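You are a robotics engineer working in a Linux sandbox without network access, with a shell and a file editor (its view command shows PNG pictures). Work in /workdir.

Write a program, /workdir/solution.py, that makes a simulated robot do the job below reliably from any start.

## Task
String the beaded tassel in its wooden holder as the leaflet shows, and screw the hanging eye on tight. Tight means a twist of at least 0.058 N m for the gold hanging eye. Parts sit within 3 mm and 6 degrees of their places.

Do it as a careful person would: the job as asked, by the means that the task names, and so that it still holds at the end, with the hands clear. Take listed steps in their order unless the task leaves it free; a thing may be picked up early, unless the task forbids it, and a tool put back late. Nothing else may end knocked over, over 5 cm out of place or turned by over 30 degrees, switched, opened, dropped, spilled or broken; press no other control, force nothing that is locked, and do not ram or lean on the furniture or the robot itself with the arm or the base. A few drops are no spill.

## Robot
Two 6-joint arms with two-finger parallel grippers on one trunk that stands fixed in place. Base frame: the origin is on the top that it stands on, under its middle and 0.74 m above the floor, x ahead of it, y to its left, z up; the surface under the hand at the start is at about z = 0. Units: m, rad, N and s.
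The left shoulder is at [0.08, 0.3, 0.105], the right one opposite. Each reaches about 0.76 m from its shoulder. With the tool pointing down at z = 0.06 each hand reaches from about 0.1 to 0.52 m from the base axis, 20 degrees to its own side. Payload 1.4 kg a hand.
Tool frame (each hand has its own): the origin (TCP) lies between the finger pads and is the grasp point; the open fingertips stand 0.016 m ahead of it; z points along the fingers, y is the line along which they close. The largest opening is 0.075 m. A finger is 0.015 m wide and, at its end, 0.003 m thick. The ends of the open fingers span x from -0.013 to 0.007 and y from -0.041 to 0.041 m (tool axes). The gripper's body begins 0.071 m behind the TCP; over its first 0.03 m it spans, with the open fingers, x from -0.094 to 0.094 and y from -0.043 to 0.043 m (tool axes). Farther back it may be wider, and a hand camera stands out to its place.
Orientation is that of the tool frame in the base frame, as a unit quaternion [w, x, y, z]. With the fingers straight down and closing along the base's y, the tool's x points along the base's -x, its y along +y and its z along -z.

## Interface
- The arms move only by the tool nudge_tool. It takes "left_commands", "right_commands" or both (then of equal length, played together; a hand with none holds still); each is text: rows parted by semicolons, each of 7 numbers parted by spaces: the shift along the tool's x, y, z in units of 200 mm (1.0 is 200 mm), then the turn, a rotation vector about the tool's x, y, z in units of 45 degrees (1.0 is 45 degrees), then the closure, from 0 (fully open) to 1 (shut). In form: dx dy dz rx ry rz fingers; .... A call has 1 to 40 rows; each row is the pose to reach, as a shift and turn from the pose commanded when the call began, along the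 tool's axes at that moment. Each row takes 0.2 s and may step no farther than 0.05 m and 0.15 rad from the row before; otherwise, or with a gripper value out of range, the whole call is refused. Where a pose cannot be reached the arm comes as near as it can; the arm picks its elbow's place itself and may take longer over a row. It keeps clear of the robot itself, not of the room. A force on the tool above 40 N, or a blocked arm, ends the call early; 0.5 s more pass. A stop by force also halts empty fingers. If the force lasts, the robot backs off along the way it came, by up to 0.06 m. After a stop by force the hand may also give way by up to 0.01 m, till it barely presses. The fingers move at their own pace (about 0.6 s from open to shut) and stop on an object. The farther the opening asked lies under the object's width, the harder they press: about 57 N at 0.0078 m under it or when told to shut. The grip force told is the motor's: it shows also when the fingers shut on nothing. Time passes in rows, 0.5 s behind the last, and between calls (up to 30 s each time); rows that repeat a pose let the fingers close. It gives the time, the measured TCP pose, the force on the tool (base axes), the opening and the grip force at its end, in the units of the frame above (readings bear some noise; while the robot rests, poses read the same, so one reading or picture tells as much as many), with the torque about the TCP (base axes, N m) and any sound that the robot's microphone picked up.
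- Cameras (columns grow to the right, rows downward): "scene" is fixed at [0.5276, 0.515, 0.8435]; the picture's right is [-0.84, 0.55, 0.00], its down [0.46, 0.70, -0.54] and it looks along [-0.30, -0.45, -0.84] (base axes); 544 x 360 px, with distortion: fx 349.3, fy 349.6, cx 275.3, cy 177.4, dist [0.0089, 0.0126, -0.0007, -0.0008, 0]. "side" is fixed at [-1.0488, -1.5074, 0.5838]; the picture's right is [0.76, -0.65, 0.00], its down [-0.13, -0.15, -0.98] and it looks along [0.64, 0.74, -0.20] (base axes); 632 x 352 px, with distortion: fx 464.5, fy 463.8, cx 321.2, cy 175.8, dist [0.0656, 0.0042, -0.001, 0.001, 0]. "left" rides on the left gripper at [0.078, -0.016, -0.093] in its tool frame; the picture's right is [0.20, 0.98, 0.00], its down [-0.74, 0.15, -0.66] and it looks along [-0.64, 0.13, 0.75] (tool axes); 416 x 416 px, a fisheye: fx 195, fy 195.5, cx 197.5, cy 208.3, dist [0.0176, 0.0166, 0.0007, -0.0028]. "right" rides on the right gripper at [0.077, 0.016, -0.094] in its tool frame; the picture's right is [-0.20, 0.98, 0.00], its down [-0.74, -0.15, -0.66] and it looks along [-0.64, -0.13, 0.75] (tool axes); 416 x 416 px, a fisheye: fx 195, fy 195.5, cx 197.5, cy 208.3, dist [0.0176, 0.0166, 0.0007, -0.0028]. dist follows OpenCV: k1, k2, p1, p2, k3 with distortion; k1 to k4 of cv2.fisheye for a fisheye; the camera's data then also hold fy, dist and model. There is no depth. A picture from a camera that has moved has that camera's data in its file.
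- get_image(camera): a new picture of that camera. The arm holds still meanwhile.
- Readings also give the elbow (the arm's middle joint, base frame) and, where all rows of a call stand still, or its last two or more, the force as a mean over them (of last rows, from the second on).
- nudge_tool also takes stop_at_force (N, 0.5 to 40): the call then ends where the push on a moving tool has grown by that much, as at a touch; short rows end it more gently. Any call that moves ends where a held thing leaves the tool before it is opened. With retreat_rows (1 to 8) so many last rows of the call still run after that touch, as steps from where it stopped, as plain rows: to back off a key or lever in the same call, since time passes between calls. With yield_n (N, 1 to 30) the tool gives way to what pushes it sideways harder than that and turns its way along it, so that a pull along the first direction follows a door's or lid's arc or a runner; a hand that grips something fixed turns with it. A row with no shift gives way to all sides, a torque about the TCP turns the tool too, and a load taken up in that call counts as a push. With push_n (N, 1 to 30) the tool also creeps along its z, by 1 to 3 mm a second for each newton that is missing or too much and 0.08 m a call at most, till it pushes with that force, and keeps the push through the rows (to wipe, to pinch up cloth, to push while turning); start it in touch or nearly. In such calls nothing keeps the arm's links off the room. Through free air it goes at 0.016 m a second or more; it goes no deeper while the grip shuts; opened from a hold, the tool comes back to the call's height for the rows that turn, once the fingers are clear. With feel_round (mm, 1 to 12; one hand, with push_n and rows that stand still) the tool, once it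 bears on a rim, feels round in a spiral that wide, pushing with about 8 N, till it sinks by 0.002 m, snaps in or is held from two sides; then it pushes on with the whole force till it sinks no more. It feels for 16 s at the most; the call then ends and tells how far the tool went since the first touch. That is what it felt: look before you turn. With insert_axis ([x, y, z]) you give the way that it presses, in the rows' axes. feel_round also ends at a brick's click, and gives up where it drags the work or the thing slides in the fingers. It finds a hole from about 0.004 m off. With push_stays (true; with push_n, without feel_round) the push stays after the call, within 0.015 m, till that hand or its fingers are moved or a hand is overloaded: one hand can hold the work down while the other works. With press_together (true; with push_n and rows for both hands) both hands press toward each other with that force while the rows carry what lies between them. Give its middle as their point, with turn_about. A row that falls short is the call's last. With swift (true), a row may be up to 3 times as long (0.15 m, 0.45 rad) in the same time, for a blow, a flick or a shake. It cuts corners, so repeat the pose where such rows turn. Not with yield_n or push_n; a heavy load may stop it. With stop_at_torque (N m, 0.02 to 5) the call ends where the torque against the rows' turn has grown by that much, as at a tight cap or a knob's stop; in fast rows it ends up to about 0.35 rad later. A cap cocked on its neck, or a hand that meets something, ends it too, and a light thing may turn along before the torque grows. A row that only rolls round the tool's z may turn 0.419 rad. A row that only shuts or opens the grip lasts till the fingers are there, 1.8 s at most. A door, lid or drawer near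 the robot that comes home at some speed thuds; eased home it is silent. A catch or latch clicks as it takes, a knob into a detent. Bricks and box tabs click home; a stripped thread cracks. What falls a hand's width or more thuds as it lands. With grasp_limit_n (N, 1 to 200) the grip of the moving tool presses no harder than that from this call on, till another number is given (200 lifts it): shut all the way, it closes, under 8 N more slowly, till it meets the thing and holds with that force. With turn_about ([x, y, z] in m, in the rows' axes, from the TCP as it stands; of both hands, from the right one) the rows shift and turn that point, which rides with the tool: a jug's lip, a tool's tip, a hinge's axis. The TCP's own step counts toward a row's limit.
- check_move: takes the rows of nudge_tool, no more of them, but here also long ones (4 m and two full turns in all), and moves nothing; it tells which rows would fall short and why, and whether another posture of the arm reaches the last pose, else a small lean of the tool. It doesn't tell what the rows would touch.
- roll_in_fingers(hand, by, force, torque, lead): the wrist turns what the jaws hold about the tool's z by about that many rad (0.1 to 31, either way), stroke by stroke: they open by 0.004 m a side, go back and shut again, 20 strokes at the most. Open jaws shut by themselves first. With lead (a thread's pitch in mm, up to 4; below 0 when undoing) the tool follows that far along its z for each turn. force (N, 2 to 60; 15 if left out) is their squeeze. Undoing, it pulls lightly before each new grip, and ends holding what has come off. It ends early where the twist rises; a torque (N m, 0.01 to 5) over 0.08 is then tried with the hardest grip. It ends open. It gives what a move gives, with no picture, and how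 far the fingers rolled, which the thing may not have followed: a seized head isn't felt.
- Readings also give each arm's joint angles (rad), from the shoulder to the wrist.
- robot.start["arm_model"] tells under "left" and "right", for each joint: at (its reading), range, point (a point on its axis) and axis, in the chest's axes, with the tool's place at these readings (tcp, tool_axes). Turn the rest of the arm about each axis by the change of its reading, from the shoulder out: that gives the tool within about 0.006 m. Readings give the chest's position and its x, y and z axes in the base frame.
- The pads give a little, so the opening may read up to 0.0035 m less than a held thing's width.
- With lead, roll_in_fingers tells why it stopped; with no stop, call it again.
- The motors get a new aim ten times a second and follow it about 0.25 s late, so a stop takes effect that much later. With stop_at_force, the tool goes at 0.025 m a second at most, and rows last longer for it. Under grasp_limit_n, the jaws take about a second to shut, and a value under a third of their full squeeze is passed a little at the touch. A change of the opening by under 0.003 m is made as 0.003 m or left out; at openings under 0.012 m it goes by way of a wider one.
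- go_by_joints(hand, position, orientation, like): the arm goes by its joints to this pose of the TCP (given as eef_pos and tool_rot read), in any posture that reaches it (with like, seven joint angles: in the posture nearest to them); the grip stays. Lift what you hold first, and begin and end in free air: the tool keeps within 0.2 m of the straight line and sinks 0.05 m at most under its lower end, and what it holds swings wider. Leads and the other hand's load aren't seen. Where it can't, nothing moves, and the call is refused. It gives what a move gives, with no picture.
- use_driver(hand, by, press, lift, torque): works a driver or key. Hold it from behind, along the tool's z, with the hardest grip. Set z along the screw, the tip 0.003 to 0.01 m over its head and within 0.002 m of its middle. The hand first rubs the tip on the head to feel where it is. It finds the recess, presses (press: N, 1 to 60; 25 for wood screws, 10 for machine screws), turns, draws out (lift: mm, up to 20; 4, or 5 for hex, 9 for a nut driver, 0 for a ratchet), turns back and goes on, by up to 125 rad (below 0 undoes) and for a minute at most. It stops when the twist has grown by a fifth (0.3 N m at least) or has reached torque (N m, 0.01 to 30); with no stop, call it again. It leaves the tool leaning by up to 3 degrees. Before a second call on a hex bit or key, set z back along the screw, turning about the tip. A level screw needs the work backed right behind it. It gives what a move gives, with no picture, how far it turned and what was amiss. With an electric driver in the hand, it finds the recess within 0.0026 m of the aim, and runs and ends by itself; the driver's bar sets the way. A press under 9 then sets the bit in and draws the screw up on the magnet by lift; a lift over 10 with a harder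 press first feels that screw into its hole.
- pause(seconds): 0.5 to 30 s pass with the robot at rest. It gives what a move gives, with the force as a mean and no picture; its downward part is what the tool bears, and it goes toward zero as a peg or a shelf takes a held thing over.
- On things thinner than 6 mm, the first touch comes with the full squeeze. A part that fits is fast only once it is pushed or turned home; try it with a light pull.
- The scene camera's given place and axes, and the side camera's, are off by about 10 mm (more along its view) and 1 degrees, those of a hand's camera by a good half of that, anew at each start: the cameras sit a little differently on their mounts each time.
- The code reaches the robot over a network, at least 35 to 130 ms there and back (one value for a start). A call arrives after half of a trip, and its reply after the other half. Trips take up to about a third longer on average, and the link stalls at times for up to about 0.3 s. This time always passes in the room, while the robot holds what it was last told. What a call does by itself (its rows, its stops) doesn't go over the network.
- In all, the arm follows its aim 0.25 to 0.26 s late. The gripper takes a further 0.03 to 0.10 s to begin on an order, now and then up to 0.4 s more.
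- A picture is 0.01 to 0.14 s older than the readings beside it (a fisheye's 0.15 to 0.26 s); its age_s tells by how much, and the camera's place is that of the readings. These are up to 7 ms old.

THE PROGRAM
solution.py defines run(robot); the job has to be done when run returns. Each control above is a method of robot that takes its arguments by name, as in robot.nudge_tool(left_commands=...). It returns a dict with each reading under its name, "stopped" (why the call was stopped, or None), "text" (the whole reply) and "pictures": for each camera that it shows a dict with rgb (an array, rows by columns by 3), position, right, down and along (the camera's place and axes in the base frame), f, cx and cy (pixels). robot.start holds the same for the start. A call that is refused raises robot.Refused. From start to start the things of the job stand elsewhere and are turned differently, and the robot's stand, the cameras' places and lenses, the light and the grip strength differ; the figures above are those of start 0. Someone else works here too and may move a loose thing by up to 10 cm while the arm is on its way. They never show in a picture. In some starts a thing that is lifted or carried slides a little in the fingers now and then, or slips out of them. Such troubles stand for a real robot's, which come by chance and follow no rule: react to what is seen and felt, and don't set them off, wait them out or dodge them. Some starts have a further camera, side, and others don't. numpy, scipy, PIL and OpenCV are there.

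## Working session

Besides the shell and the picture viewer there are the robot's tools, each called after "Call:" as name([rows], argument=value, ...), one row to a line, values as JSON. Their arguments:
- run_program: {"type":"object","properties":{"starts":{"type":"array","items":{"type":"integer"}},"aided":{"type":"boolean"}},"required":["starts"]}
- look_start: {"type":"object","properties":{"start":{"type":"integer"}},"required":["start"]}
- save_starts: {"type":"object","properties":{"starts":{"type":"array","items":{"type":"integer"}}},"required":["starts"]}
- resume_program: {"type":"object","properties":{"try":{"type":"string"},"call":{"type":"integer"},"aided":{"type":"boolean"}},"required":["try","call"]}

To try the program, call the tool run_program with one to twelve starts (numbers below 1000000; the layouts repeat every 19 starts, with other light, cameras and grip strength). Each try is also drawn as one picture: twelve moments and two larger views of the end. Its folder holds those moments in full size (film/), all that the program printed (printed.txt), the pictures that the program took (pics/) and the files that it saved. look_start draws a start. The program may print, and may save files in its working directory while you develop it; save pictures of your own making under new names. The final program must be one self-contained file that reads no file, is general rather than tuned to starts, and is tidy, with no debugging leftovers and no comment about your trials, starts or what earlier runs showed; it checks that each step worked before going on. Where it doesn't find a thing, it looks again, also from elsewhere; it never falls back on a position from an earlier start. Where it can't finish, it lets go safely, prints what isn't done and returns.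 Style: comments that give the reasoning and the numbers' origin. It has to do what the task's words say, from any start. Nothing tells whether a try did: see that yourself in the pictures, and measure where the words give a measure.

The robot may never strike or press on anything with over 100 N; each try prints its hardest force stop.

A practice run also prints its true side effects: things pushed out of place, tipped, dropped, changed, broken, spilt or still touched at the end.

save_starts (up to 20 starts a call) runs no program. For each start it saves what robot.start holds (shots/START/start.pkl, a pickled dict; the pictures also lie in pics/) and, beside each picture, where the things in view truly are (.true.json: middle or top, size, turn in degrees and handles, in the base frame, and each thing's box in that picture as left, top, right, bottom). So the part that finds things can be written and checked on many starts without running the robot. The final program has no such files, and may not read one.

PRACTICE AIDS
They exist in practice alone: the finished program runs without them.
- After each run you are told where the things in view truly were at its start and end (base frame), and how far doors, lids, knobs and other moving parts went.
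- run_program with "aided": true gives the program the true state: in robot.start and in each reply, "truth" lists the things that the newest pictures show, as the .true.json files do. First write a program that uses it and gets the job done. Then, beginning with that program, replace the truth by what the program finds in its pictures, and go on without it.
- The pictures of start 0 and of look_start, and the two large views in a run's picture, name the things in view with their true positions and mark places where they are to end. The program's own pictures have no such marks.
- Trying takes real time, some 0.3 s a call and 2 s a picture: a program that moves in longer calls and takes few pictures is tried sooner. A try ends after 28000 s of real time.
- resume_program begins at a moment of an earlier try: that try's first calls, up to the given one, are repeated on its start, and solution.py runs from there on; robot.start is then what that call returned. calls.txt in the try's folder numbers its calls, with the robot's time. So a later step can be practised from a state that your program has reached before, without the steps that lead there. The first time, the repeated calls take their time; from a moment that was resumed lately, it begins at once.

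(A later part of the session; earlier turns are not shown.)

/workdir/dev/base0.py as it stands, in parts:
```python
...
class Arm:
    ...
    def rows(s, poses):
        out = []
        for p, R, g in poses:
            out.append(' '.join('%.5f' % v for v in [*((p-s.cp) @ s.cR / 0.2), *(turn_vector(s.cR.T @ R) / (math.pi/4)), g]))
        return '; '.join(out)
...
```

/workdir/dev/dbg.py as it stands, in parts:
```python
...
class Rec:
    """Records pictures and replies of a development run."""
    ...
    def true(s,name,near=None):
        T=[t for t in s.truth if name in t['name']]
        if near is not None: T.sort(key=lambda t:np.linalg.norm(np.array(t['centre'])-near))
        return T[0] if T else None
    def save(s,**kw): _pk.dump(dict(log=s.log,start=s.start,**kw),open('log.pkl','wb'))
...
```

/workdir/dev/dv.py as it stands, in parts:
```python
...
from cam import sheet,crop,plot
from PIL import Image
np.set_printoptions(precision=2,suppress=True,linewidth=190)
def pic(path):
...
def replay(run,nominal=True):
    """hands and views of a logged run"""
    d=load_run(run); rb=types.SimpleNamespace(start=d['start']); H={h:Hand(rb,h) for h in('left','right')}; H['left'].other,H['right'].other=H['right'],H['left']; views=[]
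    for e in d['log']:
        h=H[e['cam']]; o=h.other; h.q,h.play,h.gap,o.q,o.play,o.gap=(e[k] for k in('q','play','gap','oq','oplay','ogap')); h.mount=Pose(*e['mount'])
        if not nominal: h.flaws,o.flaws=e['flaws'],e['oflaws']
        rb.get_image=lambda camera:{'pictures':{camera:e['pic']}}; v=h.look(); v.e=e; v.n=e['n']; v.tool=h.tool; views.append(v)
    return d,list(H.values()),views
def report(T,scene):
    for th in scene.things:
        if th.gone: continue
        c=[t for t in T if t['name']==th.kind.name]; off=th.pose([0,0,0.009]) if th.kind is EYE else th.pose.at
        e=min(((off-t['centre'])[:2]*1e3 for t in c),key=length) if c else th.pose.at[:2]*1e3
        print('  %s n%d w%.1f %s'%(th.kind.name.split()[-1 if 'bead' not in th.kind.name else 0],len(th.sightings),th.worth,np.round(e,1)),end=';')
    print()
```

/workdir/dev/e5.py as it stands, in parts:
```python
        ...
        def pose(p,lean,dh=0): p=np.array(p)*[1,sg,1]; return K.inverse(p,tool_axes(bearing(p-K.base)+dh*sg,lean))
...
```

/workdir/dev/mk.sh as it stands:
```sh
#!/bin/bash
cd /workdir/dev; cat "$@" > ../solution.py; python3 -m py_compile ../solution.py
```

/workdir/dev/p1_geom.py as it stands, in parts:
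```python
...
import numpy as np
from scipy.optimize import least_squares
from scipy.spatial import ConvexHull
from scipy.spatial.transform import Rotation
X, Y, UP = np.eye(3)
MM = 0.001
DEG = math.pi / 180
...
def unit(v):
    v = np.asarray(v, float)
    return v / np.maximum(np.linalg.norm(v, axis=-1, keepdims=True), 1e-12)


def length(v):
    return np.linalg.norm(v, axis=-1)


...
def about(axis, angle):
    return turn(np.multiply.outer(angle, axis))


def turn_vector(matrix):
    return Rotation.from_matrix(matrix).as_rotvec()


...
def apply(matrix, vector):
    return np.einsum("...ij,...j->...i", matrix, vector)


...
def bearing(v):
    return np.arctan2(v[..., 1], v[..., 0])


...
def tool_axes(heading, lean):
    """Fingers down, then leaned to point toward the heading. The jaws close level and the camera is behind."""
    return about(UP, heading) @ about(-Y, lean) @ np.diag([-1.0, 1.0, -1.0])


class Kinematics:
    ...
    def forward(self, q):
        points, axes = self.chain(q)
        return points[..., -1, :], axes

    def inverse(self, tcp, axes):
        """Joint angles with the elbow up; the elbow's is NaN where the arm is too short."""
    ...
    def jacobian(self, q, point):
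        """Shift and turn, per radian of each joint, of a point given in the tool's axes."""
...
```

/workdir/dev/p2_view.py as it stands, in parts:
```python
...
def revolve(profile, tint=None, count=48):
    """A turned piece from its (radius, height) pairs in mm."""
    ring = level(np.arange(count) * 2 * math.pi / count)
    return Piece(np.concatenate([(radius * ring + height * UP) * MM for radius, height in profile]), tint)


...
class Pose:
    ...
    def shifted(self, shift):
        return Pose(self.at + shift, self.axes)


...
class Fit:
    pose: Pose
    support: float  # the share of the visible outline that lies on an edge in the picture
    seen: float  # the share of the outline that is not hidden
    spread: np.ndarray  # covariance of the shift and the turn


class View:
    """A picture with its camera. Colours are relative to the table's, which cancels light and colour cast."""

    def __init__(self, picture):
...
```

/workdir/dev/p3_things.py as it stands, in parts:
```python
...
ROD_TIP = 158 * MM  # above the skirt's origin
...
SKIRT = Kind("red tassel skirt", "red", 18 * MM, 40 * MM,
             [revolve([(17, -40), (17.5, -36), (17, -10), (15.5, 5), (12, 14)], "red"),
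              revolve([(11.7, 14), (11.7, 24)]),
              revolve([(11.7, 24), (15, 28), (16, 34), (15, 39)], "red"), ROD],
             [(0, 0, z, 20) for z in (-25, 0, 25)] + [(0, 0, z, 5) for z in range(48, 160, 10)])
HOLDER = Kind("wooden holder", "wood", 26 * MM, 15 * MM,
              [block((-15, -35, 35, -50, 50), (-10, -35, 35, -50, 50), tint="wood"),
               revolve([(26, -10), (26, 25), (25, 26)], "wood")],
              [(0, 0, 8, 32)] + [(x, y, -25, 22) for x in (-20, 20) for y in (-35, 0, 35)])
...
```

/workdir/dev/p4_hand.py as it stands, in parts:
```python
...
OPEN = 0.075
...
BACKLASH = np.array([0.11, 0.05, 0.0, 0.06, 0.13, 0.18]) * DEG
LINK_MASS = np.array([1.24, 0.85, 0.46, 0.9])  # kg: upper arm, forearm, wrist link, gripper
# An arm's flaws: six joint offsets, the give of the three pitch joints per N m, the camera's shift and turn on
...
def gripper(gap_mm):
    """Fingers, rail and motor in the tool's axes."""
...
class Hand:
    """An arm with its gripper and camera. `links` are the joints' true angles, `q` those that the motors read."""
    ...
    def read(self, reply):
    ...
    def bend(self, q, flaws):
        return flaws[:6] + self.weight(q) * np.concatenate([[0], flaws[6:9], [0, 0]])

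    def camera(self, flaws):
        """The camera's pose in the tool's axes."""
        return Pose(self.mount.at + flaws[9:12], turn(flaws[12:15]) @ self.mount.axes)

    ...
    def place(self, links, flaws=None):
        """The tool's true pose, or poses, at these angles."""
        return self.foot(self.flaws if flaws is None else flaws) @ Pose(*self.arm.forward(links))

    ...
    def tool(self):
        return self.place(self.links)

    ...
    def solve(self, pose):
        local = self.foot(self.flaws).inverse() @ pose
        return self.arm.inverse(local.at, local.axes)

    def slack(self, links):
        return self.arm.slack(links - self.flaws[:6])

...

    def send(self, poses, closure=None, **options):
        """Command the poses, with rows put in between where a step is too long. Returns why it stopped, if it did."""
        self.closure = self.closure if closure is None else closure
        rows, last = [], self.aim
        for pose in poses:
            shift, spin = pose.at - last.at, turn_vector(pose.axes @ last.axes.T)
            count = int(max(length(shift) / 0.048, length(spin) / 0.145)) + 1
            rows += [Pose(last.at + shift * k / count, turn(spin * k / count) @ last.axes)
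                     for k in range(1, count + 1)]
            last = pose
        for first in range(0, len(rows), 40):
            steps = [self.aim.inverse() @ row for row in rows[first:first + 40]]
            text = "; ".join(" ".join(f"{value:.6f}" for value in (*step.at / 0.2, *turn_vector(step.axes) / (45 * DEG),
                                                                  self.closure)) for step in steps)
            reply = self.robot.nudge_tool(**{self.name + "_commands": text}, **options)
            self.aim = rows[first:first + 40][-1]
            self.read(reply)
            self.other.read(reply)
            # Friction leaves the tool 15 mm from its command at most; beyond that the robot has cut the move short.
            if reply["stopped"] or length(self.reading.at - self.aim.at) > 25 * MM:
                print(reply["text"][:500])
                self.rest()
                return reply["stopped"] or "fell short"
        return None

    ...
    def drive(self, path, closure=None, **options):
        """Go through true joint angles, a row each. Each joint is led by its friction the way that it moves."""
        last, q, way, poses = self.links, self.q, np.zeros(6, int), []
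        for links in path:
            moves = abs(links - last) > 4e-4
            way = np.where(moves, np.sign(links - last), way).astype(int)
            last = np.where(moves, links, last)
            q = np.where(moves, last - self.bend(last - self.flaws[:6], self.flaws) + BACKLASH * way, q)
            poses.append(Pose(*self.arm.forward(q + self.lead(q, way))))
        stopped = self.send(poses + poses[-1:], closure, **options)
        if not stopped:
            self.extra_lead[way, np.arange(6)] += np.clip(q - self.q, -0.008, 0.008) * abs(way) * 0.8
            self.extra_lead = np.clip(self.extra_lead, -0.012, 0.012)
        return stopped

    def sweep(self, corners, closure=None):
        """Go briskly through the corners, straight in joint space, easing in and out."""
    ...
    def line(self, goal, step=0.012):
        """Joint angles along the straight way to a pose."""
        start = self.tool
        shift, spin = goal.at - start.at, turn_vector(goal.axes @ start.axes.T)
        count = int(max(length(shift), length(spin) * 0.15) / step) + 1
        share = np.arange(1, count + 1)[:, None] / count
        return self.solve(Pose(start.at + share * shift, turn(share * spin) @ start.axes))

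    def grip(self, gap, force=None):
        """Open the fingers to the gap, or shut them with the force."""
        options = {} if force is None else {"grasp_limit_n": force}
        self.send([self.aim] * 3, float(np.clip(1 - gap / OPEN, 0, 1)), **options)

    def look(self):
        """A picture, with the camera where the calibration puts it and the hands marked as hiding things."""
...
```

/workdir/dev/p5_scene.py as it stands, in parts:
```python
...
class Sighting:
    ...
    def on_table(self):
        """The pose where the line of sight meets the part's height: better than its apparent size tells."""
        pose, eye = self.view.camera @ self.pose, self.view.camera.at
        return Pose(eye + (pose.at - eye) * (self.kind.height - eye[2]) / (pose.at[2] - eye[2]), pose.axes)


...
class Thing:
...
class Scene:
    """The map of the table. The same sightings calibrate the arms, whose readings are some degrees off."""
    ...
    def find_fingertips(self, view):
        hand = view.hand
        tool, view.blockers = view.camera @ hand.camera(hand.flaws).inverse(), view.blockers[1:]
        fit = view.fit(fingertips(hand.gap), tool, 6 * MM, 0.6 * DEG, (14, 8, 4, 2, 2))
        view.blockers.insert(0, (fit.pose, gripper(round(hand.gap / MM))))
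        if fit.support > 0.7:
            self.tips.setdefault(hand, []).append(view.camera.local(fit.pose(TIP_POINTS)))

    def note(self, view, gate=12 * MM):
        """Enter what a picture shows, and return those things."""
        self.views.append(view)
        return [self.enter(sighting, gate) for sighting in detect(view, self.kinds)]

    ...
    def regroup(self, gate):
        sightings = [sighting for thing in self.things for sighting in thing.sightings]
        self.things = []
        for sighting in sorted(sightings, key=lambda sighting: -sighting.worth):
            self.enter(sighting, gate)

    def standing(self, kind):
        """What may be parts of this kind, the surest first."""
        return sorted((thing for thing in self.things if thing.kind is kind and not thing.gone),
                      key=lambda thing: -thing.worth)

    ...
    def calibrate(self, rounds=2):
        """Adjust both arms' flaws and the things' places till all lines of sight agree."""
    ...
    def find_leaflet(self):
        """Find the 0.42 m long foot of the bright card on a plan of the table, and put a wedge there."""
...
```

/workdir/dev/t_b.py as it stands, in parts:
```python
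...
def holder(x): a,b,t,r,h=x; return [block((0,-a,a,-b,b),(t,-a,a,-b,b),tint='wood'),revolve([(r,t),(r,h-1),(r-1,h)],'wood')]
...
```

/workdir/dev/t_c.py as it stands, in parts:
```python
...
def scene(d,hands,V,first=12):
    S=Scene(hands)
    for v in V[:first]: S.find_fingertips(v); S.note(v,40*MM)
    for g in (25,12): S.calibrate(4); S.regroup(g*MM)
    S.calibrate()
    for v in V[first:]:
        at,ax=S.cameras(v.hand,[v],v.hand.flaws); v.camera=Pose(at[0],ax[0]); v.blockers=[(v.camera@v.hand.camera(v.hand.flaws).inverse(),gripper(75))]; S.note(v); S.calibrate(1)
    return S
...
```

```bash
cd /workdir/dev
python3 - <<'E'
s=open('p1_geom.py').read()
s=s.replace("from scipy.optimize import least_squares\n","from scipy.sparse.csgraph import dijkstra\n")
open('p1_geom.py','w').write(s)
s=open('dv.py').read()
s=s.replace("from PIL import Image","from PIL import Image\nfrom scipy.optimize import least_squares")
open('dv.py','w').write(s)
s=open('p4_hand.py').read()
s=s.replace("moves = abs(links - last) > 4e-4","moves = abs(links - last) > 1e-3")
s=s.replace('''    def grip(self, gap''','''    def home_in(self, point, target, within=0.3 * MM):
        """Bring a point of the tool over the target. Each joint that moves adds its jerk, so only two do."""
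        for _ in range(4):
            miss, rates = (target - self.tool(point))[:2], self.arm.jacobian(self.links, point)
            if length(miss) < within:
                break
            steps = np.zeros((15, 6))
            for step, pair in zip(steps, map(list, itertools.combinations(range(6), 2))):
                step[pair] = np.linalg.lstsq(rates[:2, pair], miss, rcond=None)[0]
            moves = steps @ rates.T
            cost = (length(moves[:, :2] - miss) * 3 + length((steps != 0) * JERK * length(rates[:2].T))
                    + 0.3 * abs(moves[:, 2]) + 0.03 * length(moves[:, 3:5]))
            self.drive([self.links + steps[cost.argmin()]])

    def allowed(self, path):
        """Whether the robot would follow this path, which it does not where it comes too near to itself."""
        path = np.asarray(path)[np.unique(np.linspace(0, len(path) - 1, 24).astype(int))]
        poses = [Pose(*self.arm.forward(links - self.bend(links, self.flaws))) for links in path]
        try:
            reply = self.robot.check_move(**self.rows(poses))
        except self.robot.Refused:
            return False
        return self.name + " hand would fall short" not in reply

    def grip(self, gap''')
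a=s.index("            steps = [self.aim.inverse()"); b=s.index("            self.aim = rows[")
s=s[:a]+"            reply = self.robot.nudge_tool(**self.rows(rows[first:first + 40]), **options)\n"+s[b:]
s=s.replace('''    def send(self''','''    def rows(self, poses):
        steps = [self.aim.inverse() @ pose for pose in poses]
        numbers = [(*step.at / 0.2, *turn_vector(step.axes) / (45 * DEG), self.closure) for step in steps]
        return {self.name + "_commands": "; ".join(" ".join(f"{value:.6f}" for value in row) for row in numbers)}

    def send(self''')
s=s.replace("LINK_MASS =","JERK = np.array([2, 3, 5, 3, 2.5, 3]) * 1e-3  # by how much a joint misses a small step\nLINK_MASS =")
s=s.replace('''                print(reply["text"][:500])\n''','')
open('p4_hand.py','w').write(s)
E
cat > p6_plan.py <<'E'
# ---------------------------------------------------------------- getting about

# The scene camera's mast stands between the arms.
MAST = [(0, 0, 20, 52), (0, 0, 70, 45)] + [(-0.15 * z, 0, z, 25) for z in range(110, 600, 35)]
# The gripper as balls, for the other arm to keep away from.
GRIPPER_BALLS = ([(0, y, 2, 17) for y in (-34, -12, 12, 34)] + [(-12, y, -28, 26) for y in (-36, 0, 36)]
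                 + [(x, y, -66, 36) for x in (-14, -70) for y in (-34, 0, 34)] + [(-44, 0, z, 38) for z in (-105, -140)])
ROOM = 20 * MM  # kept free round the arms on their way: they cut corners, and the map is good to some mm only
JOINT_COST = np.array([1, 1, 1, 0.6, 0.4, 0.2])


def placed(balls, pose):
    balls = np.array(balls, float) * MM
    return np.column_stack([pose(balls[:, :3]), balls[:, 3]])


class Planner:
    def __init__(self, scene):
        self.scene = scene
        self.built = np.zeros((0, 4))  # the tassel as far as it stands
        self.random = np.random.default_rng(0)

    def obstacles(self, hand, without, alone):
        balls = [placed(thing.kind.balls, thing.pose) for thing in self.scene.things
                 if not thing.gone and thing.worth > 0.6 and thing not in without]
        balls += [placed(MAST, Pose(np.zeros(3)))] + ([] if self in without else [self.built])
        balls.append(placed([(0, 0, z, 55) for z in (-75, -25)], Pose(hand.other.arm.base)))
        if not alone:
            balls += [np.column_stack(hand.other.balls(hand.other.links)), placed(GRIPPER_BALLS, hand.other.tool)]
        return np.vstack(balls)

    def clearance(self, hand, links, gap, without=(), alone=False, floor=True):
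        """The room round the hand and its arm in each posture; below zero where a joint cannot go there."""
        room = np.full(len(links), -1.0)
        fine = hand.slack(links) > 0.045  # friction makes the command lead by up to 0.04 rad
        if not fine.any():
            return room
        tool, (centres, radii) = hand.place(links[fine]), hand.balls(links[fine])
        balls, pieces = self.obstacles(hand, without, alone), gripper(round(gap / MM))
        local = (balls[:, :3] - tool.at[:, None]) @ tool.axes
        corners = tool.at[:, None] + np.vstack([piece.points for piece in pieces]) @ np.swapaxes(tool.axes, 1, 2)
        rooms = [piece.distance(local) - balls[:, 3] for piece in pieces]
        rooms.append((length(centres[:, :, None] - balls[:, :3]) - balls[:, 3]).min(-1) - radii)
        rooms.append(corners[:, 0 if floor else 16:, 2])  # without the floor, the fingertips may touch the table
        rooms.append((centres[..., 2] - radii)[:, :3 if not floor else None])
        # The robot itself keeps its camera some 0.1 m from the axis of the arm's foot.
        foot = centres[:, :1] - hand.arm.base
        rooms.append(np.hypot(length(foot[..., :2]), np.maximum(foot[..., 2], 0)) - 75 * MM)
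        if self.scene.leaflet:
            rooms += [self.scene.leaflet.distance(corners), self.scene.leaflet.distance(centres) - radii]
        room[fine] = np.concatenate(rooms, axis=1).min(1)
        return room

    def route(self, hand, goal):
        """Corners of a short free way in joint space. Random postures serve as waypoints; only ways tried are checked."""
        ends = np.array([hand.links, goal])
        at_ends = np.maximum(self.clearance(hand, ends, hand.gap), -0.03)

        def free(links):
            # Near its ends the way needs no more room than they have.
            away = length((links[:, None] - ends) * JOINT_COST)
            needed = np.minimum(ROOM, (at_ends - 1.5 * MM + 0.04 * away).min(1))
            return (self.clearance(hand, links, hand.gap) > needed) | (away.min(1) < 0.02)

        def between(a, b):
            return np.linspace(a, b, int(length((b - a) * JOINT_COST) / 0.03) + 2)

        for count, spread in ((0, 0), (300, 0.25), (500, 0.45)):
            drawn = (ends[0] + np.clip(self.random.uniform(-0.3, 1.3, (count, 1)), 0, 1) * (ends[1] - ends[0])
                     + self.random.normal(0, spread, (count, 6)) * self.random.uniform(0.3, 1.3, (count, 1)))
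            nodes = np.vstack([ends, drawn[free(drawn)][:120]]) if count else ends
            cost = length((nodes[:, None] - nodes) * JOINT_COST) + 0.15  # a corner costs time, too
            checked = set()
            for _ in range(400):
                distance, before = dijkstra(cost, indices=1, return_predecessors=True)
                if np.isinf(distance[0]):
                    break
                way = [0]
                while way[-1] != 1:
                    way.append(before[way[-1]])
                legs = list(zip(way, way[1:]))
                blocked = next((leg for leg in legs if leg not in checked
                                and not free(between(*nodes[list(leg)])).all()), None)
                checked.update(legs[:legs.index(blocked)] if blocked else legs)
                if not blocked:
                    if hand.allowed(np.vstack([between(*nodes[list(leg)]) for leg in legs])):
                        return list(nodes[way[1:]])
                    blocked = max(legs, key=lambda leg: cost[leg])
                cost[blocked] = cost[blocked[::-1]] = np.inf
        return None

    def travel(self, hand, goal, gap=None):
        """Go there. Returns whether the hand arrived."""
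        corners = self.route(hand, goal)
        return corners is not None and not hand.sweep(corners, None if gap is None else 1 - gap / OPEN)


E
cat > p7_job.py <<'E'
# ---------------------------------------------------------------- the job

# Postures (degrees) that keep the whole hand above the skirt's rod. Between them, the two hand cameras see each
# place within reach twice, and every joint turns, which the calibration needs.
SURVEY = np.array([[-30, -15, 85, 80, 90, 50], [-10, -15, 85, 80, 105, -40], [20, -10, 85, 80, 105, -100],
                   [40, -20, 90, 80, 90, 0], [50, -20, 90, 80, 75, 50], [20, -5, 80, 80, 75, 100]]) * DEG
PARK = np.array([-10, -20, 85, 75, 90, 0]) * DEG
HOVER = 45 * MM
HEADINGS = np.arange(-180, 180, 10) * DEG
SEAT = 5 * MM  # the floor of the holder's cup


@dataclass
class Load:
    kind: Kind
    pose: Pose  # in the tool's axes


def grasp_pose(thing, heading, lean):
    """The tool's pose that has the part between the middles of the pads. The arguments may be arrays."""
    axes = tool_axes(heading, lean)
    lowest = np.maximum(16 * np.cos(lean) + 6 * np.sin(lean), 16 * np.cos(lean) - 4.8 * np.sin(lean)) * MM
    if thing.kind is SKIRT:
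        return Pose(thing.pose([0, 0, 0.112]) - apply(axes, np.array([-2, 0, 8]) * MM), axes)
    # The tips reach 7 mm under the part's middle, or nearly to the table. A pad's middle line runs 21 degrees
    # off the tool's z, from the middle of the tip.
    under = min(7 * MM, thing.pose.at[2] - 0.7 * MM)
    along = 16 * MM - (under - lowest + 16 * MM * np.cos(lean)) / np.cos(lean - 21 * DEG) * math.cos(21 * DEG)
    point = np.stack([0.6 * MM - (16 * MM - along) * math.tan(21 * DEG), 0 * along, along], -1)
    at = thing.pose.at - apply(axes, point)
    at[..., 2] = thing.pose.at[2] - under + lowest
    return Pose(at, axes)


def upright_poses(load, at, yaws):
    """The tool's poses that hold the load upright at this place, turned about its axis by each of the yaws."""
    axes = about(UP, yaws) @ load.axes.T
    return Pose(at - axes @ load.at, axes)


class Job:
    def __init__(self, robot):
        self.robot = robot
        self.hands = left, right = Hand(robot, "left"), Hand(robot, "right")
        left.other, right.other = right, left
        self.scene = Scene(self.hands)
        self.planner = Planner(self.scene)
        self.holder = self.skirt = None
        self.strung = []

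    def survey(self):
        for hand in self.hands:
            # Straight up first, as the skirt may stand close by. Higher up the wrist has to lean outward.
            start = hand.tool
            hand.drive([hand.solve(Pose(start.at + rise * UP, about(-Y, 4 * (rise - 0.02)) @ start.axes))
                        for rise in np.arange(1, 8) * 0.02])
            hand.sweep([PARK])
        for hand in self.hands:
            for posture in SURVEY:
                hand.sweep([posture])
                view = hand.look()
                self.scene.find_fingertips(view)
                self.scene.note(view, 40 * MM)
            hand.sweep([PARK])
        for gate in (25, 12):
            self.scene.calibrate(4)
            self.scene.regroup(gate * MM)
        self.scene.calibrate()
        self.scene.find_leaflet()
        self.holder = self.scene.standing(HOLDER)[0]

    def watch(self, hand):
        """Take a picture and learn from it."""
        view = hand.look()
        things = self.scene.note(view)
        self.scene.calibrate()
        return view, things

    def goal(self, kind):
        """Where a part's origin is when it is about to go in or on, and where it is let go."""
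        if kind is SKIRT:
            seated = np.array([*self.holder.pose.at[:2], SEAT + SKIRT.height])
            return seated + 50 * MM * UP, seated
        tip = self.skirt([0, 0, ROD_TIP])
        return tip + (kind.height + 12 * MM) * UP, tip - 30 * MM * UP

    def deliveries(self, hand, kind, load, gap):
        """The cost of each way to turn about the tassel's axis when bringing a load there, and the postures."""
        above, below = (hand.solve(upright_poses(load, at, HEADINGS)) for at in self.goal(kind))
        room = np.minimum(*(self.planner.clearance(hand, links, gap, (self.planner, self.holder), alone=True)
                            for links in (above, below)))
        cost = abs(above[:, 4] - math.pi / 2) + 0.5 * abs(above[:, 5]) + 4 * np.maximum(0.15 - hand.slack(above), 0)
        return np.where(room > 10 * MM, cost, np.inf), above

    def grasps(self, thing):
        """Ways to take a part, the best first: (cost, hand, heading, lean). From 10 on, it cannot be delivered so."""
        found, gap = [], self.opening(thing.kind)
        for hand, lean in itertools.product(self.hands, np.arange(-10, 36, 5) * DEG):
            poses = grasp_pose(thing, HEADINGS, np.full(len(HEADINGS), lean))
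            low, high = hand.solve(poses), hand.solve(poses.shifted(HOVER * UP))
            room = np.minimum(*(self.planner.clearance(hand, links, gap, [thing], alone=True, floor=False)
                                for links in (low, high)))
            if room.max() < 4 * MM:
                continue
            load = Pose(poses.at[0], poses.axes[0]).inverse() @ Pose(thing.pose.at)
            onward = min(self.deliveries(hand, thing.kind, load, gap)[0].min(), 10)
            cost = (onward + abs(lean - 22 * DEG) + 0.5 * abs(low[:, 4] - math.pi / 2) + 0.3 * abs(low[:, 5])
                    + 100 * np.maximum(15 * MM - room, 0) + 3 * np.maximum(0.2 - hand.slack(low), 0))
            found += [(cost[k], hand, HEADINGS[k], lean) for k in np.flatnonzero(room > 4 * MM)]
        return sorted(found, key=lambda grasp: grasp[0])

    @staticmethod
    def opening(kind):
        return 30 * MM if kind is SKIRT else 2 * kind.radius + 18 * MM

    def make_way(self, hand):
        if length(hand.links - PARK) > 0.2:
            self.planner.travel(hand, PARK)

    def pick(self, kind):
        for _ in range(4):
            thing = self.scene.standing(kind)[0]
            for cost, hand, heading, lean in self.grasps(thing)[:5]:
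                print(kind.name, hand.name, 'cost %.2f heading %.0f lean %.0f' % (cost, heading / DEG, lean / DEG))
                self.make_way(hand.other)
                hand.grip(self.opening(kind))
                if self.planner.travel(hand, hand.solve(grasp_pose(thing, heading, lean).shifted(HOVER * UP))):
                    break
            for height in (15 * MM, 0):
                view, things = self.watch(hand)
                if thing not in things:
                    print('not seen')
                    thing.gone = True
                    break
                seen = Thing(kind, thing.sightings[-1].on_table())
                print('  seen-map', (seen.pose.at - thing.pose.at) / MM)
                goal = grasp_pose(seen, heading, lean).shifted(height * UP)
                hand.drive(hand.line(goal))
                print('  miss', (hand.tool.at - goal.at) / MM)
            else:
                hand.grip(0, 15)
                hand.load = Load(kind, hand.tool.inverse() @ Pose(seen.pose.at))
                print('  gap', hand.gap / MM, self.robot.last[hand.name + '_finger_force'], hand.load.pose.at / MM)
                thing.gone = True
                hand.drive(hand.line(hand.tool.shifted((60 * MM if kind is SKIRT else HOVER) * UP)))
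                view = hand.look()
                fit = self.fit_load(hand, view)
                print('  in hand', hand.gap / MM, fit.support, fit.seen, hand.tool.local(fit.pose.at) / MM, fit.pose.axes[:2, 2] / DEG, tr(self.robot, kind, fit.pose.at))
                return hand

    def fit_load(self, hand, view):
        return view.fit(hand.load.kind.shape, hand.tool @ hand.load.pose, 2.5 * MM, 3 * DEG)

    def observe(self, hand, target, stringer):
        """Post the other hand where its camera sees the target from the side."""
        watcher, found = hand.other, []
        heading, lean, back = (grid.ravel() for grid in np.meshgrid(HEADINGS, np.array([40, 50, 60]) * DEG, [0.09, 0.11, 0.14]))
        axes = tool_axes(heading, lean)
        links = watcher.solve(Pose(target - back[:, None] * unit(axes @ -watcher.mount.at * (1, 1, 1)) + 0.015 * UP, axes))
        keep = hand.q
        hand.q = stringer - hand.bend(stringer, hand.flaws)
        room = self.planner.clearance(watcher, links, OPEN)
        hand.q = keep
        across = abs(np.sin(heading - bearing(-hand.place(stringer).axes[:, 0])))
        cost = np.where(room > 25 * MM, 10 * back - 2 * across + 0.3 * abs(links[:, 4] - math.pi / 2) + abs(lean - 45 * DEG), np.inf)
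        for k in np.argsort(cost)[:4]:
            print('  watcher', heading[k] / DEG, lean[k] / DEG, back[k], across[k], cost[k])
            watcher.grip(OPEN)
            if self.planner.travel(watcher, links[k]):
                return

    def seat_skirt(self):
        hand = self.pick(SKIRT)
        cost, above = self.deliveries(hand, SKIRT, hand.load.pose, hand.gap)
        self.observe(hand, self.holder.pose.at + 0.04 * UP, above[cost.argmin()])
        self.planner.travel(hand, above[cost.argmin()])
        for _ in range(3):
            offsets = []
            for looker in self.hands:
                view = looker.look()
                fit, cup = self.fit_load(hand, view), view.fit(HOLDER.shape, self.holder.pose, 4 * MM, 1 * DEG)
                offsets.append(cup.pose.at - fit.pose([0, 0, -0.04]))
                print('  ', looker.name, 'skirt', fit.support, fit.seen, fit.pose.axes[:2, 2] / DEG, 'cup', cup.support, cup.seen, offsets[-1] / MM, unit(cup.pose.at - view.camera.at))
            print(tr(self.robot, SKIRT, None))
            return hand
E
cat >> dbg.py <<'E'
def tr(robot,kind,near):
    t=robot.true(kind.name,near) if robot.truth else None
    return t and 'TRUE %s tilt %s yaw %s'%(t['centre'],t['tilt'],t['yaw'])
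E
cat > e8.py <<'E'
def run(robot):
    robot=Rec(robot); job=Job(robot)
    try:
        job.survey(); report(robot,job.scene); job.seat_skirt()
    finally: robot.save()
E
./mk.sh p[1-7]_*.py dbg.py e8.py
```

```text
(no output)
```

Call:
run_program(starts=[0], aided=true)

```text
start 0: the program ran to its end; ended at 97 s after 45 calls; force stops 0; side effects: tassel skirt is still touched; picture: runs/011_start0/film.png
truly, at the start (base frame, m): red tassel skirt middle [0.459, 0.392, 0.099], turned 91.0 degrees; gold bell cap middle [0.211, -0.203, 0.008], turned -31.0 degrees; red cord mould middle [0.362, -0.237, 0.012], turned 18.0 degrees; gold spacer ring middle [0.289, -0.17, 0.005], turned 154.0 degrees; green bead middle [0.315, -0.117, 0.011], turned 65.0 degrees; gold spacer ring middle [0.381, 0.145, 0.005], turned -40.0 degrees; white bead middle [0.269, 0.218, 0.009], turned -179.0 degrees; black bead middle [0.388, 0.2, 0.008], turned 169.0 degrees; gold hanging eye middle [0.21, 0.034, 0.009], turned 117.0 degrees; beaded tassel leaflet middle [0.624, 0.159, 0.133], turned -92.0 degrees
truly, at the end (base frame, m): red tassel skirt middle [0.459, 0.391, 0.155], turned 92.0 degrees; gold bell cap middle [0.211, -0.203, 0.008], turned -31.0 degrees; red cord mould middle [0.362, -0.237, 0.012], turned 18.0 degrees; gold spacer ring middle [0.289, -0.17, 0.005], turned 154.0 degrees; green bead middle [0.315, -0.117, 0.011], turned 65.0 degrees; gold spacer ring middle [0.381, 0.145, 0.005], turned -40.0 degrees; white bead middle [0.269, 0.218, 0.009], turned -179.0 degrees; black bead middle [0.388, 0.2, 0.008], turned 169.0 degrees; gold hanging eye middle [0.21, 0.034, 0.009], turned 117.0 degrees; beaded tassel leaflet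 middle [0.624, 0.159, 0.133], turned -92.0 degrees
  wooden holder     n=8 w=6.9 [318.2   55.01] 
  gold bell cap     n=5 w=2.8 [ 211.61 -198.68] [0.61 4.32]
  red tassel skirt  n=5 w=2.7 [463.21 399.56] [4.21 7.56]
  red cord mould    n=6 w=3.1 [ 361.95 -233.63] [-0.05  3.37]
  green bead        n=7 w=2.7 [ 315.56 -113.55] [0.56 3.45]
  gold hanging eye  n=6 w=2.6 [203.4   35.29] [1.74 5.81]
  gold spacer ring  n=6 w=2.0 [ 290.33 -166.24] [1.33 3.76]
  white bead        n=7 w=1.5 [270.17 223.95] [1.17 5.95]
  gold spacer ring  n=9 w=2.4 [382.62 150.88] [1.62 5.88]
  red cord mould    n=1 w=0.3 [524.94 396.52] [162.94 633.52]
  black bead        n=8 w=2.1 [389.02 205.86] [1.02 5.86]
  wooden holder     n=1 w=0.3 [579.3   64.76] 
  red cord mould    n=1 w=0.2 [490.88 456.98] [128.88 693.98]
  red cord mould    n=1 w=0.1 [543.58 444.73] [181.58 681.73]
red tassel skirt left cost 0.08 heading 10 lean 20
  seen-map [-0.44 -0.67  0.  ]
  miss [-0.66  1.34 -1.37]
  seen-map [0.28 0.   0.  ]
  miss [ 1.64 -0.39 -0.68]
  gap 3.0 28.5 [ 37.38   1.61 112.36]
  in hand 3.0 0.9242424242424242 0.673469387755102 [ 39.27  -0.61 106.75] [-1.9 -0.6] TRUE [0.459, 0.391, 0.155] tilt 0 yaw 92.0
  watcher 90.0 50.0 0.11 0.985184792389637 -0.5663570470146735
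   left skirt 0.9230769230769231 0.6701030927835051 [-2.02 -0.59] cup 0.0 0.0 [-141.97 -340.05  -45.88] [-0.11 -0.76 -0.64]
   right skirt 0.8490566037735849 0.7361111111111112 [0.75 0.93] cup 0.8454545454545455 1.0 [-144.02 -342.93  -41.93] [ 0.15  0.95 -0.26]
TRUE [0.459, 0.391, 0.155] tilt 1 yaw 92.0
```

```bash
cd /workdir/dev; python3 - <<'E'
s=open('p2_view.py').read()
s=s.replace('''    spread: np.ndarray  # covariance of the shift and the turn
''','''    spread: np.ndarray  # covariance of the shift and the turn

    def spread_at(self, point):
        rates = np.hstack([np.eye(3), np.cross(np.eye(3), self.pose.axes @ point).T])
        return rates @ self.spread @ rates.T
''')
open('p2_view.py','w').write(s)
s=open('p4_hand.py').read()
s=s.replace("        if not stopped:\n","        if not stopped and abs(q - self.q).max() < 0.02:  # beyond that something was in the way\n")
open('p4_hand.py','w').write(s)
s=open('p7_job.py').read()
s=s.replace("(self.planner, self.holder), alone=True)","(self.planner, self.holder), alone=True, floor=False)")
a=s.index("    def seat_skirt")
s=s[:a]+'''    def compare(self, hand, point, shape, guess, spot):
        """From both cameras: the way from a point of the load to a spot on something else, and both things' axes."""
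        knowledge, pull = np.zeros((3, 3, 3)), np.zeros((3, 3))
        for looker in self.hands:
            view = looker.look()
            load = self.fit_load(hand, view)
            view.blockers.append((load.pose, hand.load.kind.shape))
            fixed = view.fit(shape, guess, 3 * MM, 1.5 * DEG)
            sight = unit(fixed.pose(spot) - view.camera.at)
            spread = load.spread_at(point) + fixed.spread_at(spot) + np.outer(sight, sight) * (4 * MM) ** 2
            values = fixed.pose(spot) - load.pose(point), load.pose.axes[:, 2], fixed.pose.axes[:, 2]
            swap = np.cross(np.eye(3), UP)
            spreads = spread, *(swap.T @ fit.spread[3:, 3:] @ swap + (0.3 * DEG) ** 2 * np.eye(3) for fit in (load, fixed))
            for k in range(3):
                knowledge[k] += np.linalg.inv(spreads[k])
                pull[k] += np.linalg.solve(spreads[k], values[k])
            print('    [%d] %s load %.2f/%.2f' % (view.n, looker.name[0], load.support, load.seen), values[1][:2] / DEG, 'fixed %.2f/%.2f' % (fixed.support, fixed.seen), values[2][:2] / DEG, 'd', values[0] / MM, 'tip', fixed.pose(spot) / MM)
        way, axis, other = np.linalg.solve(knowledge, pull[..., None])[..., 0]
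        print('   way', way / MM, 'tilt', axis[:2] / DEG, other[:2] / DEG, tr(self.robot, hand.load.kind, hand.tool.at), tr(self.robot, SKIRT, None))
        return way, unit(axis), unit(other)

    def align(self, hand, point, shape, guess, spot, above, within):
        for attempt in range(6):
            way, axis, other = self.compare(hand, point, shape, guess, spot)
            held = hand.load.pose(point)
            target = hand.tool(held) + way + above * UP
            if length(way[:2]) < within and abs(way[2] + above) < 2 * MM:
                return way
            if abs(way[2] + above) > 1.5 * MM or length(way[:2]) > 3 * MM:
                hand.drive(hand.line(hand.tool.shifted(way + above * UP), 0.004))
            hand.home_in(held, target)
            print('   moved', (hand.tool(held) - target) / MM)
        return way

    def lower(self, hand, depth, step=0.004):
        goal = hand.tool.shifted(-depth * UP)
        hand.drive(hand.line(goal, step))
        print('   lowered %.0f' % (depth / MM), (hand.tool.at - goal.at) / MM, hand.force)
        return hand.tool.at[2] - goal.at[2]

    def seat_skirt(self):
        hand = self.pick(SKIRT)
        cost, above = self.deliveries(hand, SKIRT, hand.load.pose, hand.gap)
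        self.observe(hand, self.holder.pose.at + 0.04 * UP, above[cost.argmin()])
        print(self.planner.travel(hand, above[cost.argmin()]))
        way = self.align(hand, -SKIRT.height * UP, HOLDER.shape, self.holder.pose, 26 * MM * UP, 6 * MM, 0.7 * MM)
        self.lower(hand, 10 * MM - way[2])
        self.compare(hand, -SKIRT.height * UP, HOLDER.shape, self.holder.pose, 26 * MM * UP)
        self.lower(hand, 28 * MM)
        self.compare(hand, -SKIRT.height * UP, HOLDER.shape, self.holder.pose, 26 * MM * UP)
        hand.grip(30 * MM)
        hand.load = None
        self.skirt = Pose(self.goal(SKIRT)[1])
        self.planner.built = placed(SKIRT.balls, self.skirt)
        self.scene.kinds.remove(SKIRT)
        hand.drive(hand.line(hand.tool.shifted(-0.05 * unit(hand.tool.axes[:, 2] * (1, 1, 0)) + 0.02 * UP)))
        hand.look()
        print(tr(self.robot, SKIRT, None))

    def string(self, kind):
        hand = self.pick(kind)
        cost, above = self.deliveries(hand, kind, hand.load.pose, hand.gap)
        self.observe(hand, self.skirt([0, 0, ROD_TIP]), above[cost.argmin()])
        print(self.planner.travel(hand, above[cost.argmin()]))
        top = 39 + sum(2 * part.height for part in self.strung) / MM
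        rod = [revolve([(2, top + 8), (2, 158)], "gold", count=16)]
        rod[0].cut[:16] = True
        args = hand, -kind.height * UP, rod, self.skirt, ROD_TIP * UP
        way = self.align(*args, 3 * MM, 0.5 * MM)
        self.lower(hand, 6 * MM - way[2], 0.002)
        way = self.compare(*args)[0]
        self.lower(hand, min(60 * MM, ROD_TIP - top * MM - 1 * MM) - way[2])
        self.compare(*args)
        hand.grip(self.opening(kind))
        hand.load = None
        self.strung.append(kind)
        self.planner.built = np.vstack([self.planner.built, placed([(0, 0, top + kind.height / MM, kind.radius / MM)], self.skirt)])
        hand.drive(hand.line(hand.tool.shifted(-0.04 * unit(hand.tool.axes[:, 2] * (1, 1, 0)) + 0.03 * UP)))
        hand.look()
        print(tr(self.robot, kind, self.skirt.at), tr(self.robot, SKIRT, None))
'''
open('p7_job.py','w').write(s)
E
sed -i 's/job.survey(); report(robot,job.scene); job.seat_skirt()/job.survey(); job.seat_skirt(); job.string(CAP); job.string(MOULD)/' e8.py; ./mk.sh p[1-7]_*.py dbg.py e8.py
```

```text
(no output)
```

Call:
run_program(starts=[0], aided=true)

```text
start 0: the program ran to its end; ended at 226 s after 150 calls; force stops 0; side effects: none; picture: runs/012_start0/film.png
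truly, at the start (base frame, m): red tassel skirt middle [0.459, 0.392, 0.099], turned 91.0 degrees; gold bell cap middle [0.211, -0.203, 0.008], turned -31.0 degrees; red cord mould middle [0.362, -0.237, 0.012], turned 18.0 degrees; gold spacer ring middle [0.289, -0.17, 0.005], turned 154.0 degrees; green bead middle [0.315, -0.117, 0.011], turned 65.0 degrees; gold spacer ring middle [0.381, 0.145, 0.005], turned -40.0 degrees; white bead middle [0.269, 0.218, 0.009], turned -179.0 degrees; black bead middle [0.388, 0.2, 0.008], turned 169.0 degrees; gold hanging eye middle [0.21, 0.034, 0.009], turned 117.0 degrees; beaded tassel leaflet middle [0.624, 0.159, 0.133], turned -92.0 degrees
truly, at the end (base frame, m): red tassel skirt middle [0.317, 0.05, 0.107], turned 36.0 degrees; gold bell cap middle [0.317, 0.051, 0.094], turned 4.0 degrees; red cord mould middle [0.317, 0.051, 0.114], turned 63.0 degrees; gold spacer ring middle [0.289, -0.17, 0.005], turned 154.0 degrees; green bead middle [0.315, -0.117, 0.011], turned 65.0 degrees; gold spacer ring middle [0.381, 0.145, 0.005], turned -40.0 degrees; white bead middle [0.269, 0.218, 0.009], turned -179.0 degrees; black bead middle [0.388, 0.2, 0.008], turned 169.0 degrees; gold hanging eye middle [0.21, 0.034, 0.009], turned 117.0 degrees; beaded tassel leaflet middle [0.624, 0.159, 0.133], turned -92.0 degrees
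/0.75 [-1.5   2.77] fixed 0.99/1.00 [0.26 0.01] d [ -2.68  -0.33 -17.35] tip [319.99  54.76 199.54]
    [127] r load 0.81/0.73 [5.1  3.94] fixed 0.93/1.00 [0.12 0.26] d [  2.68   2.65 -12.61] tip [320.62  54.53 202.89]
   way [  0.18   0.01 -12.23] tilt [3.71 3.57] [0.04 0.17] TRUE [0.318, 0.051, 0.226] tilt 1 yaw 60.0 TRUE [0.317, 0.05, 0.107] tilt 0 yaw 36.0
   moved [-0.12 -0.12 -3.04]
    [129] l load 0.91/0.73 [-2.42  5.64] fixed 0.96/1.00 [0.31 0.45] d [-2.83  1.33 -1.97] tip [319.87  56.08 202.99]
    [130] r load 0.85/0.73 [5.44 3.77] fixed 0.91/0.85 [0.24 0.25] d [2.87 2.   0.03] tip [321.27  54.19 202.99]
   way [ 0.07 -0.45 -0.61] tilt [3.54 4.2 ] [0.39 0.39] TRUE [0.318, 0.052, 0.214] tilt 1 yaw 60.0 TRUE [0.317, 0.051, 0.107] tilt 0 yaw 36.0
   moved [-0.14 -0.11 -2.72]
    [134] l load 0.94/0.73 [-1.23  7.21] fixed 0.98/1.00 [0.3  0.07] d [-2.31  1.6  -5.1 ] tip [320.08  55.02 201.06]
    [135] r load 0.81/0.73 [4.2  4.78] fixed 0.91/0.85 [0.52 0.05] d [2.75 3.14 0.33] tip [321.42  54.53 202.98]
   way [-0.36  0.42 -4.65] tilt [2.73 5.56] [ 0.44 -0.01] TRUE [0.318, 0.05, 0.214] tilt 1 yaw 60.0 TRUE [0.317, 0.05, 0.107] tilt 0 yaw 36.0
   moved [0.05 0.17 2.32]
    [140] l load 0.94/0.75 [-2.32  5.42] fixed 0.99/1.00 [0.36 0.18] d [-2.56  1.12 -4.5 ] tip [320.36  55.39 200.54]
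    [141] r load 0.81/0.73 [4.99 3.93] fixed 0.91/0.85 [0.49 0.2 ] d [ 3.18  3.   -0.4 ] tip [321.16  55.04 202.99]
   way [-0.41 -0.18 -4.13] tilt [3.11 4.37] [0.43 0.15] TRUE [0.318, 0.051, 0.214] tilt 1 yaw 60.0 TRUE [0.317, 0.051, 0.107] tilt 0 yaw 36.0
   lowered 10 [ 0.42  0.27 -0.07] [2.8 3.9 2.3]
    [143] l load 0.91/0.73 [-0.22  3.95] fixed 0.99/0.88 [0.29 0.52] d [-2.82  1.67  7.96] tip [319.97  56.51 202.98]
    [144] r load 0.87/0.73 [4.03 4.11] fixed 0.92/0.76 [0.49 0.16] d [ 2.46  2.42 10.09] tip [321.43  54.85 202.98]
   way [-0.2   0.09  9.34] tilt [2.92 3.87] [0.62 0.3 ] TRUE [0.319, 0.051, 0.204] tilt 1 yaw 60.0 TRUE [0.317, 0.051, 0.107] tilt 0 yaw 36.0
   lowered 51 [-0.79  0.54 -0.02] [1.8 2.6 1.5]
    [146] l load 0.94/0.69 [2.51 2.29] fixed 1.00/0.35 [0.56 0.92] d [-0.43  1.74 58.56] tip [320.49  57.17 202.97]
    [147] r load 0.63/0.73 [3.61 2.74] fixed 0.82/0.58 [2.59 2.76] d [11.95 10.6  60.01] tip [330.09  63.78 202.38]
   way [ 1.26  1.07 59.73] tilt [3.07 2.4 ] [0.94 1.24] TRUE [0.318, 0.052, 0.154] tilt 1 yaw 60.0 TRUE [0.317, 0.051, 0.107] tilt 1 yaw 36.0
TRUE [0.317, 0.051, 0.114] tilt 0 yaw 63.0 TRUE [0.317, 0.05, 0.107] tilt 0 yaw 36.0
```

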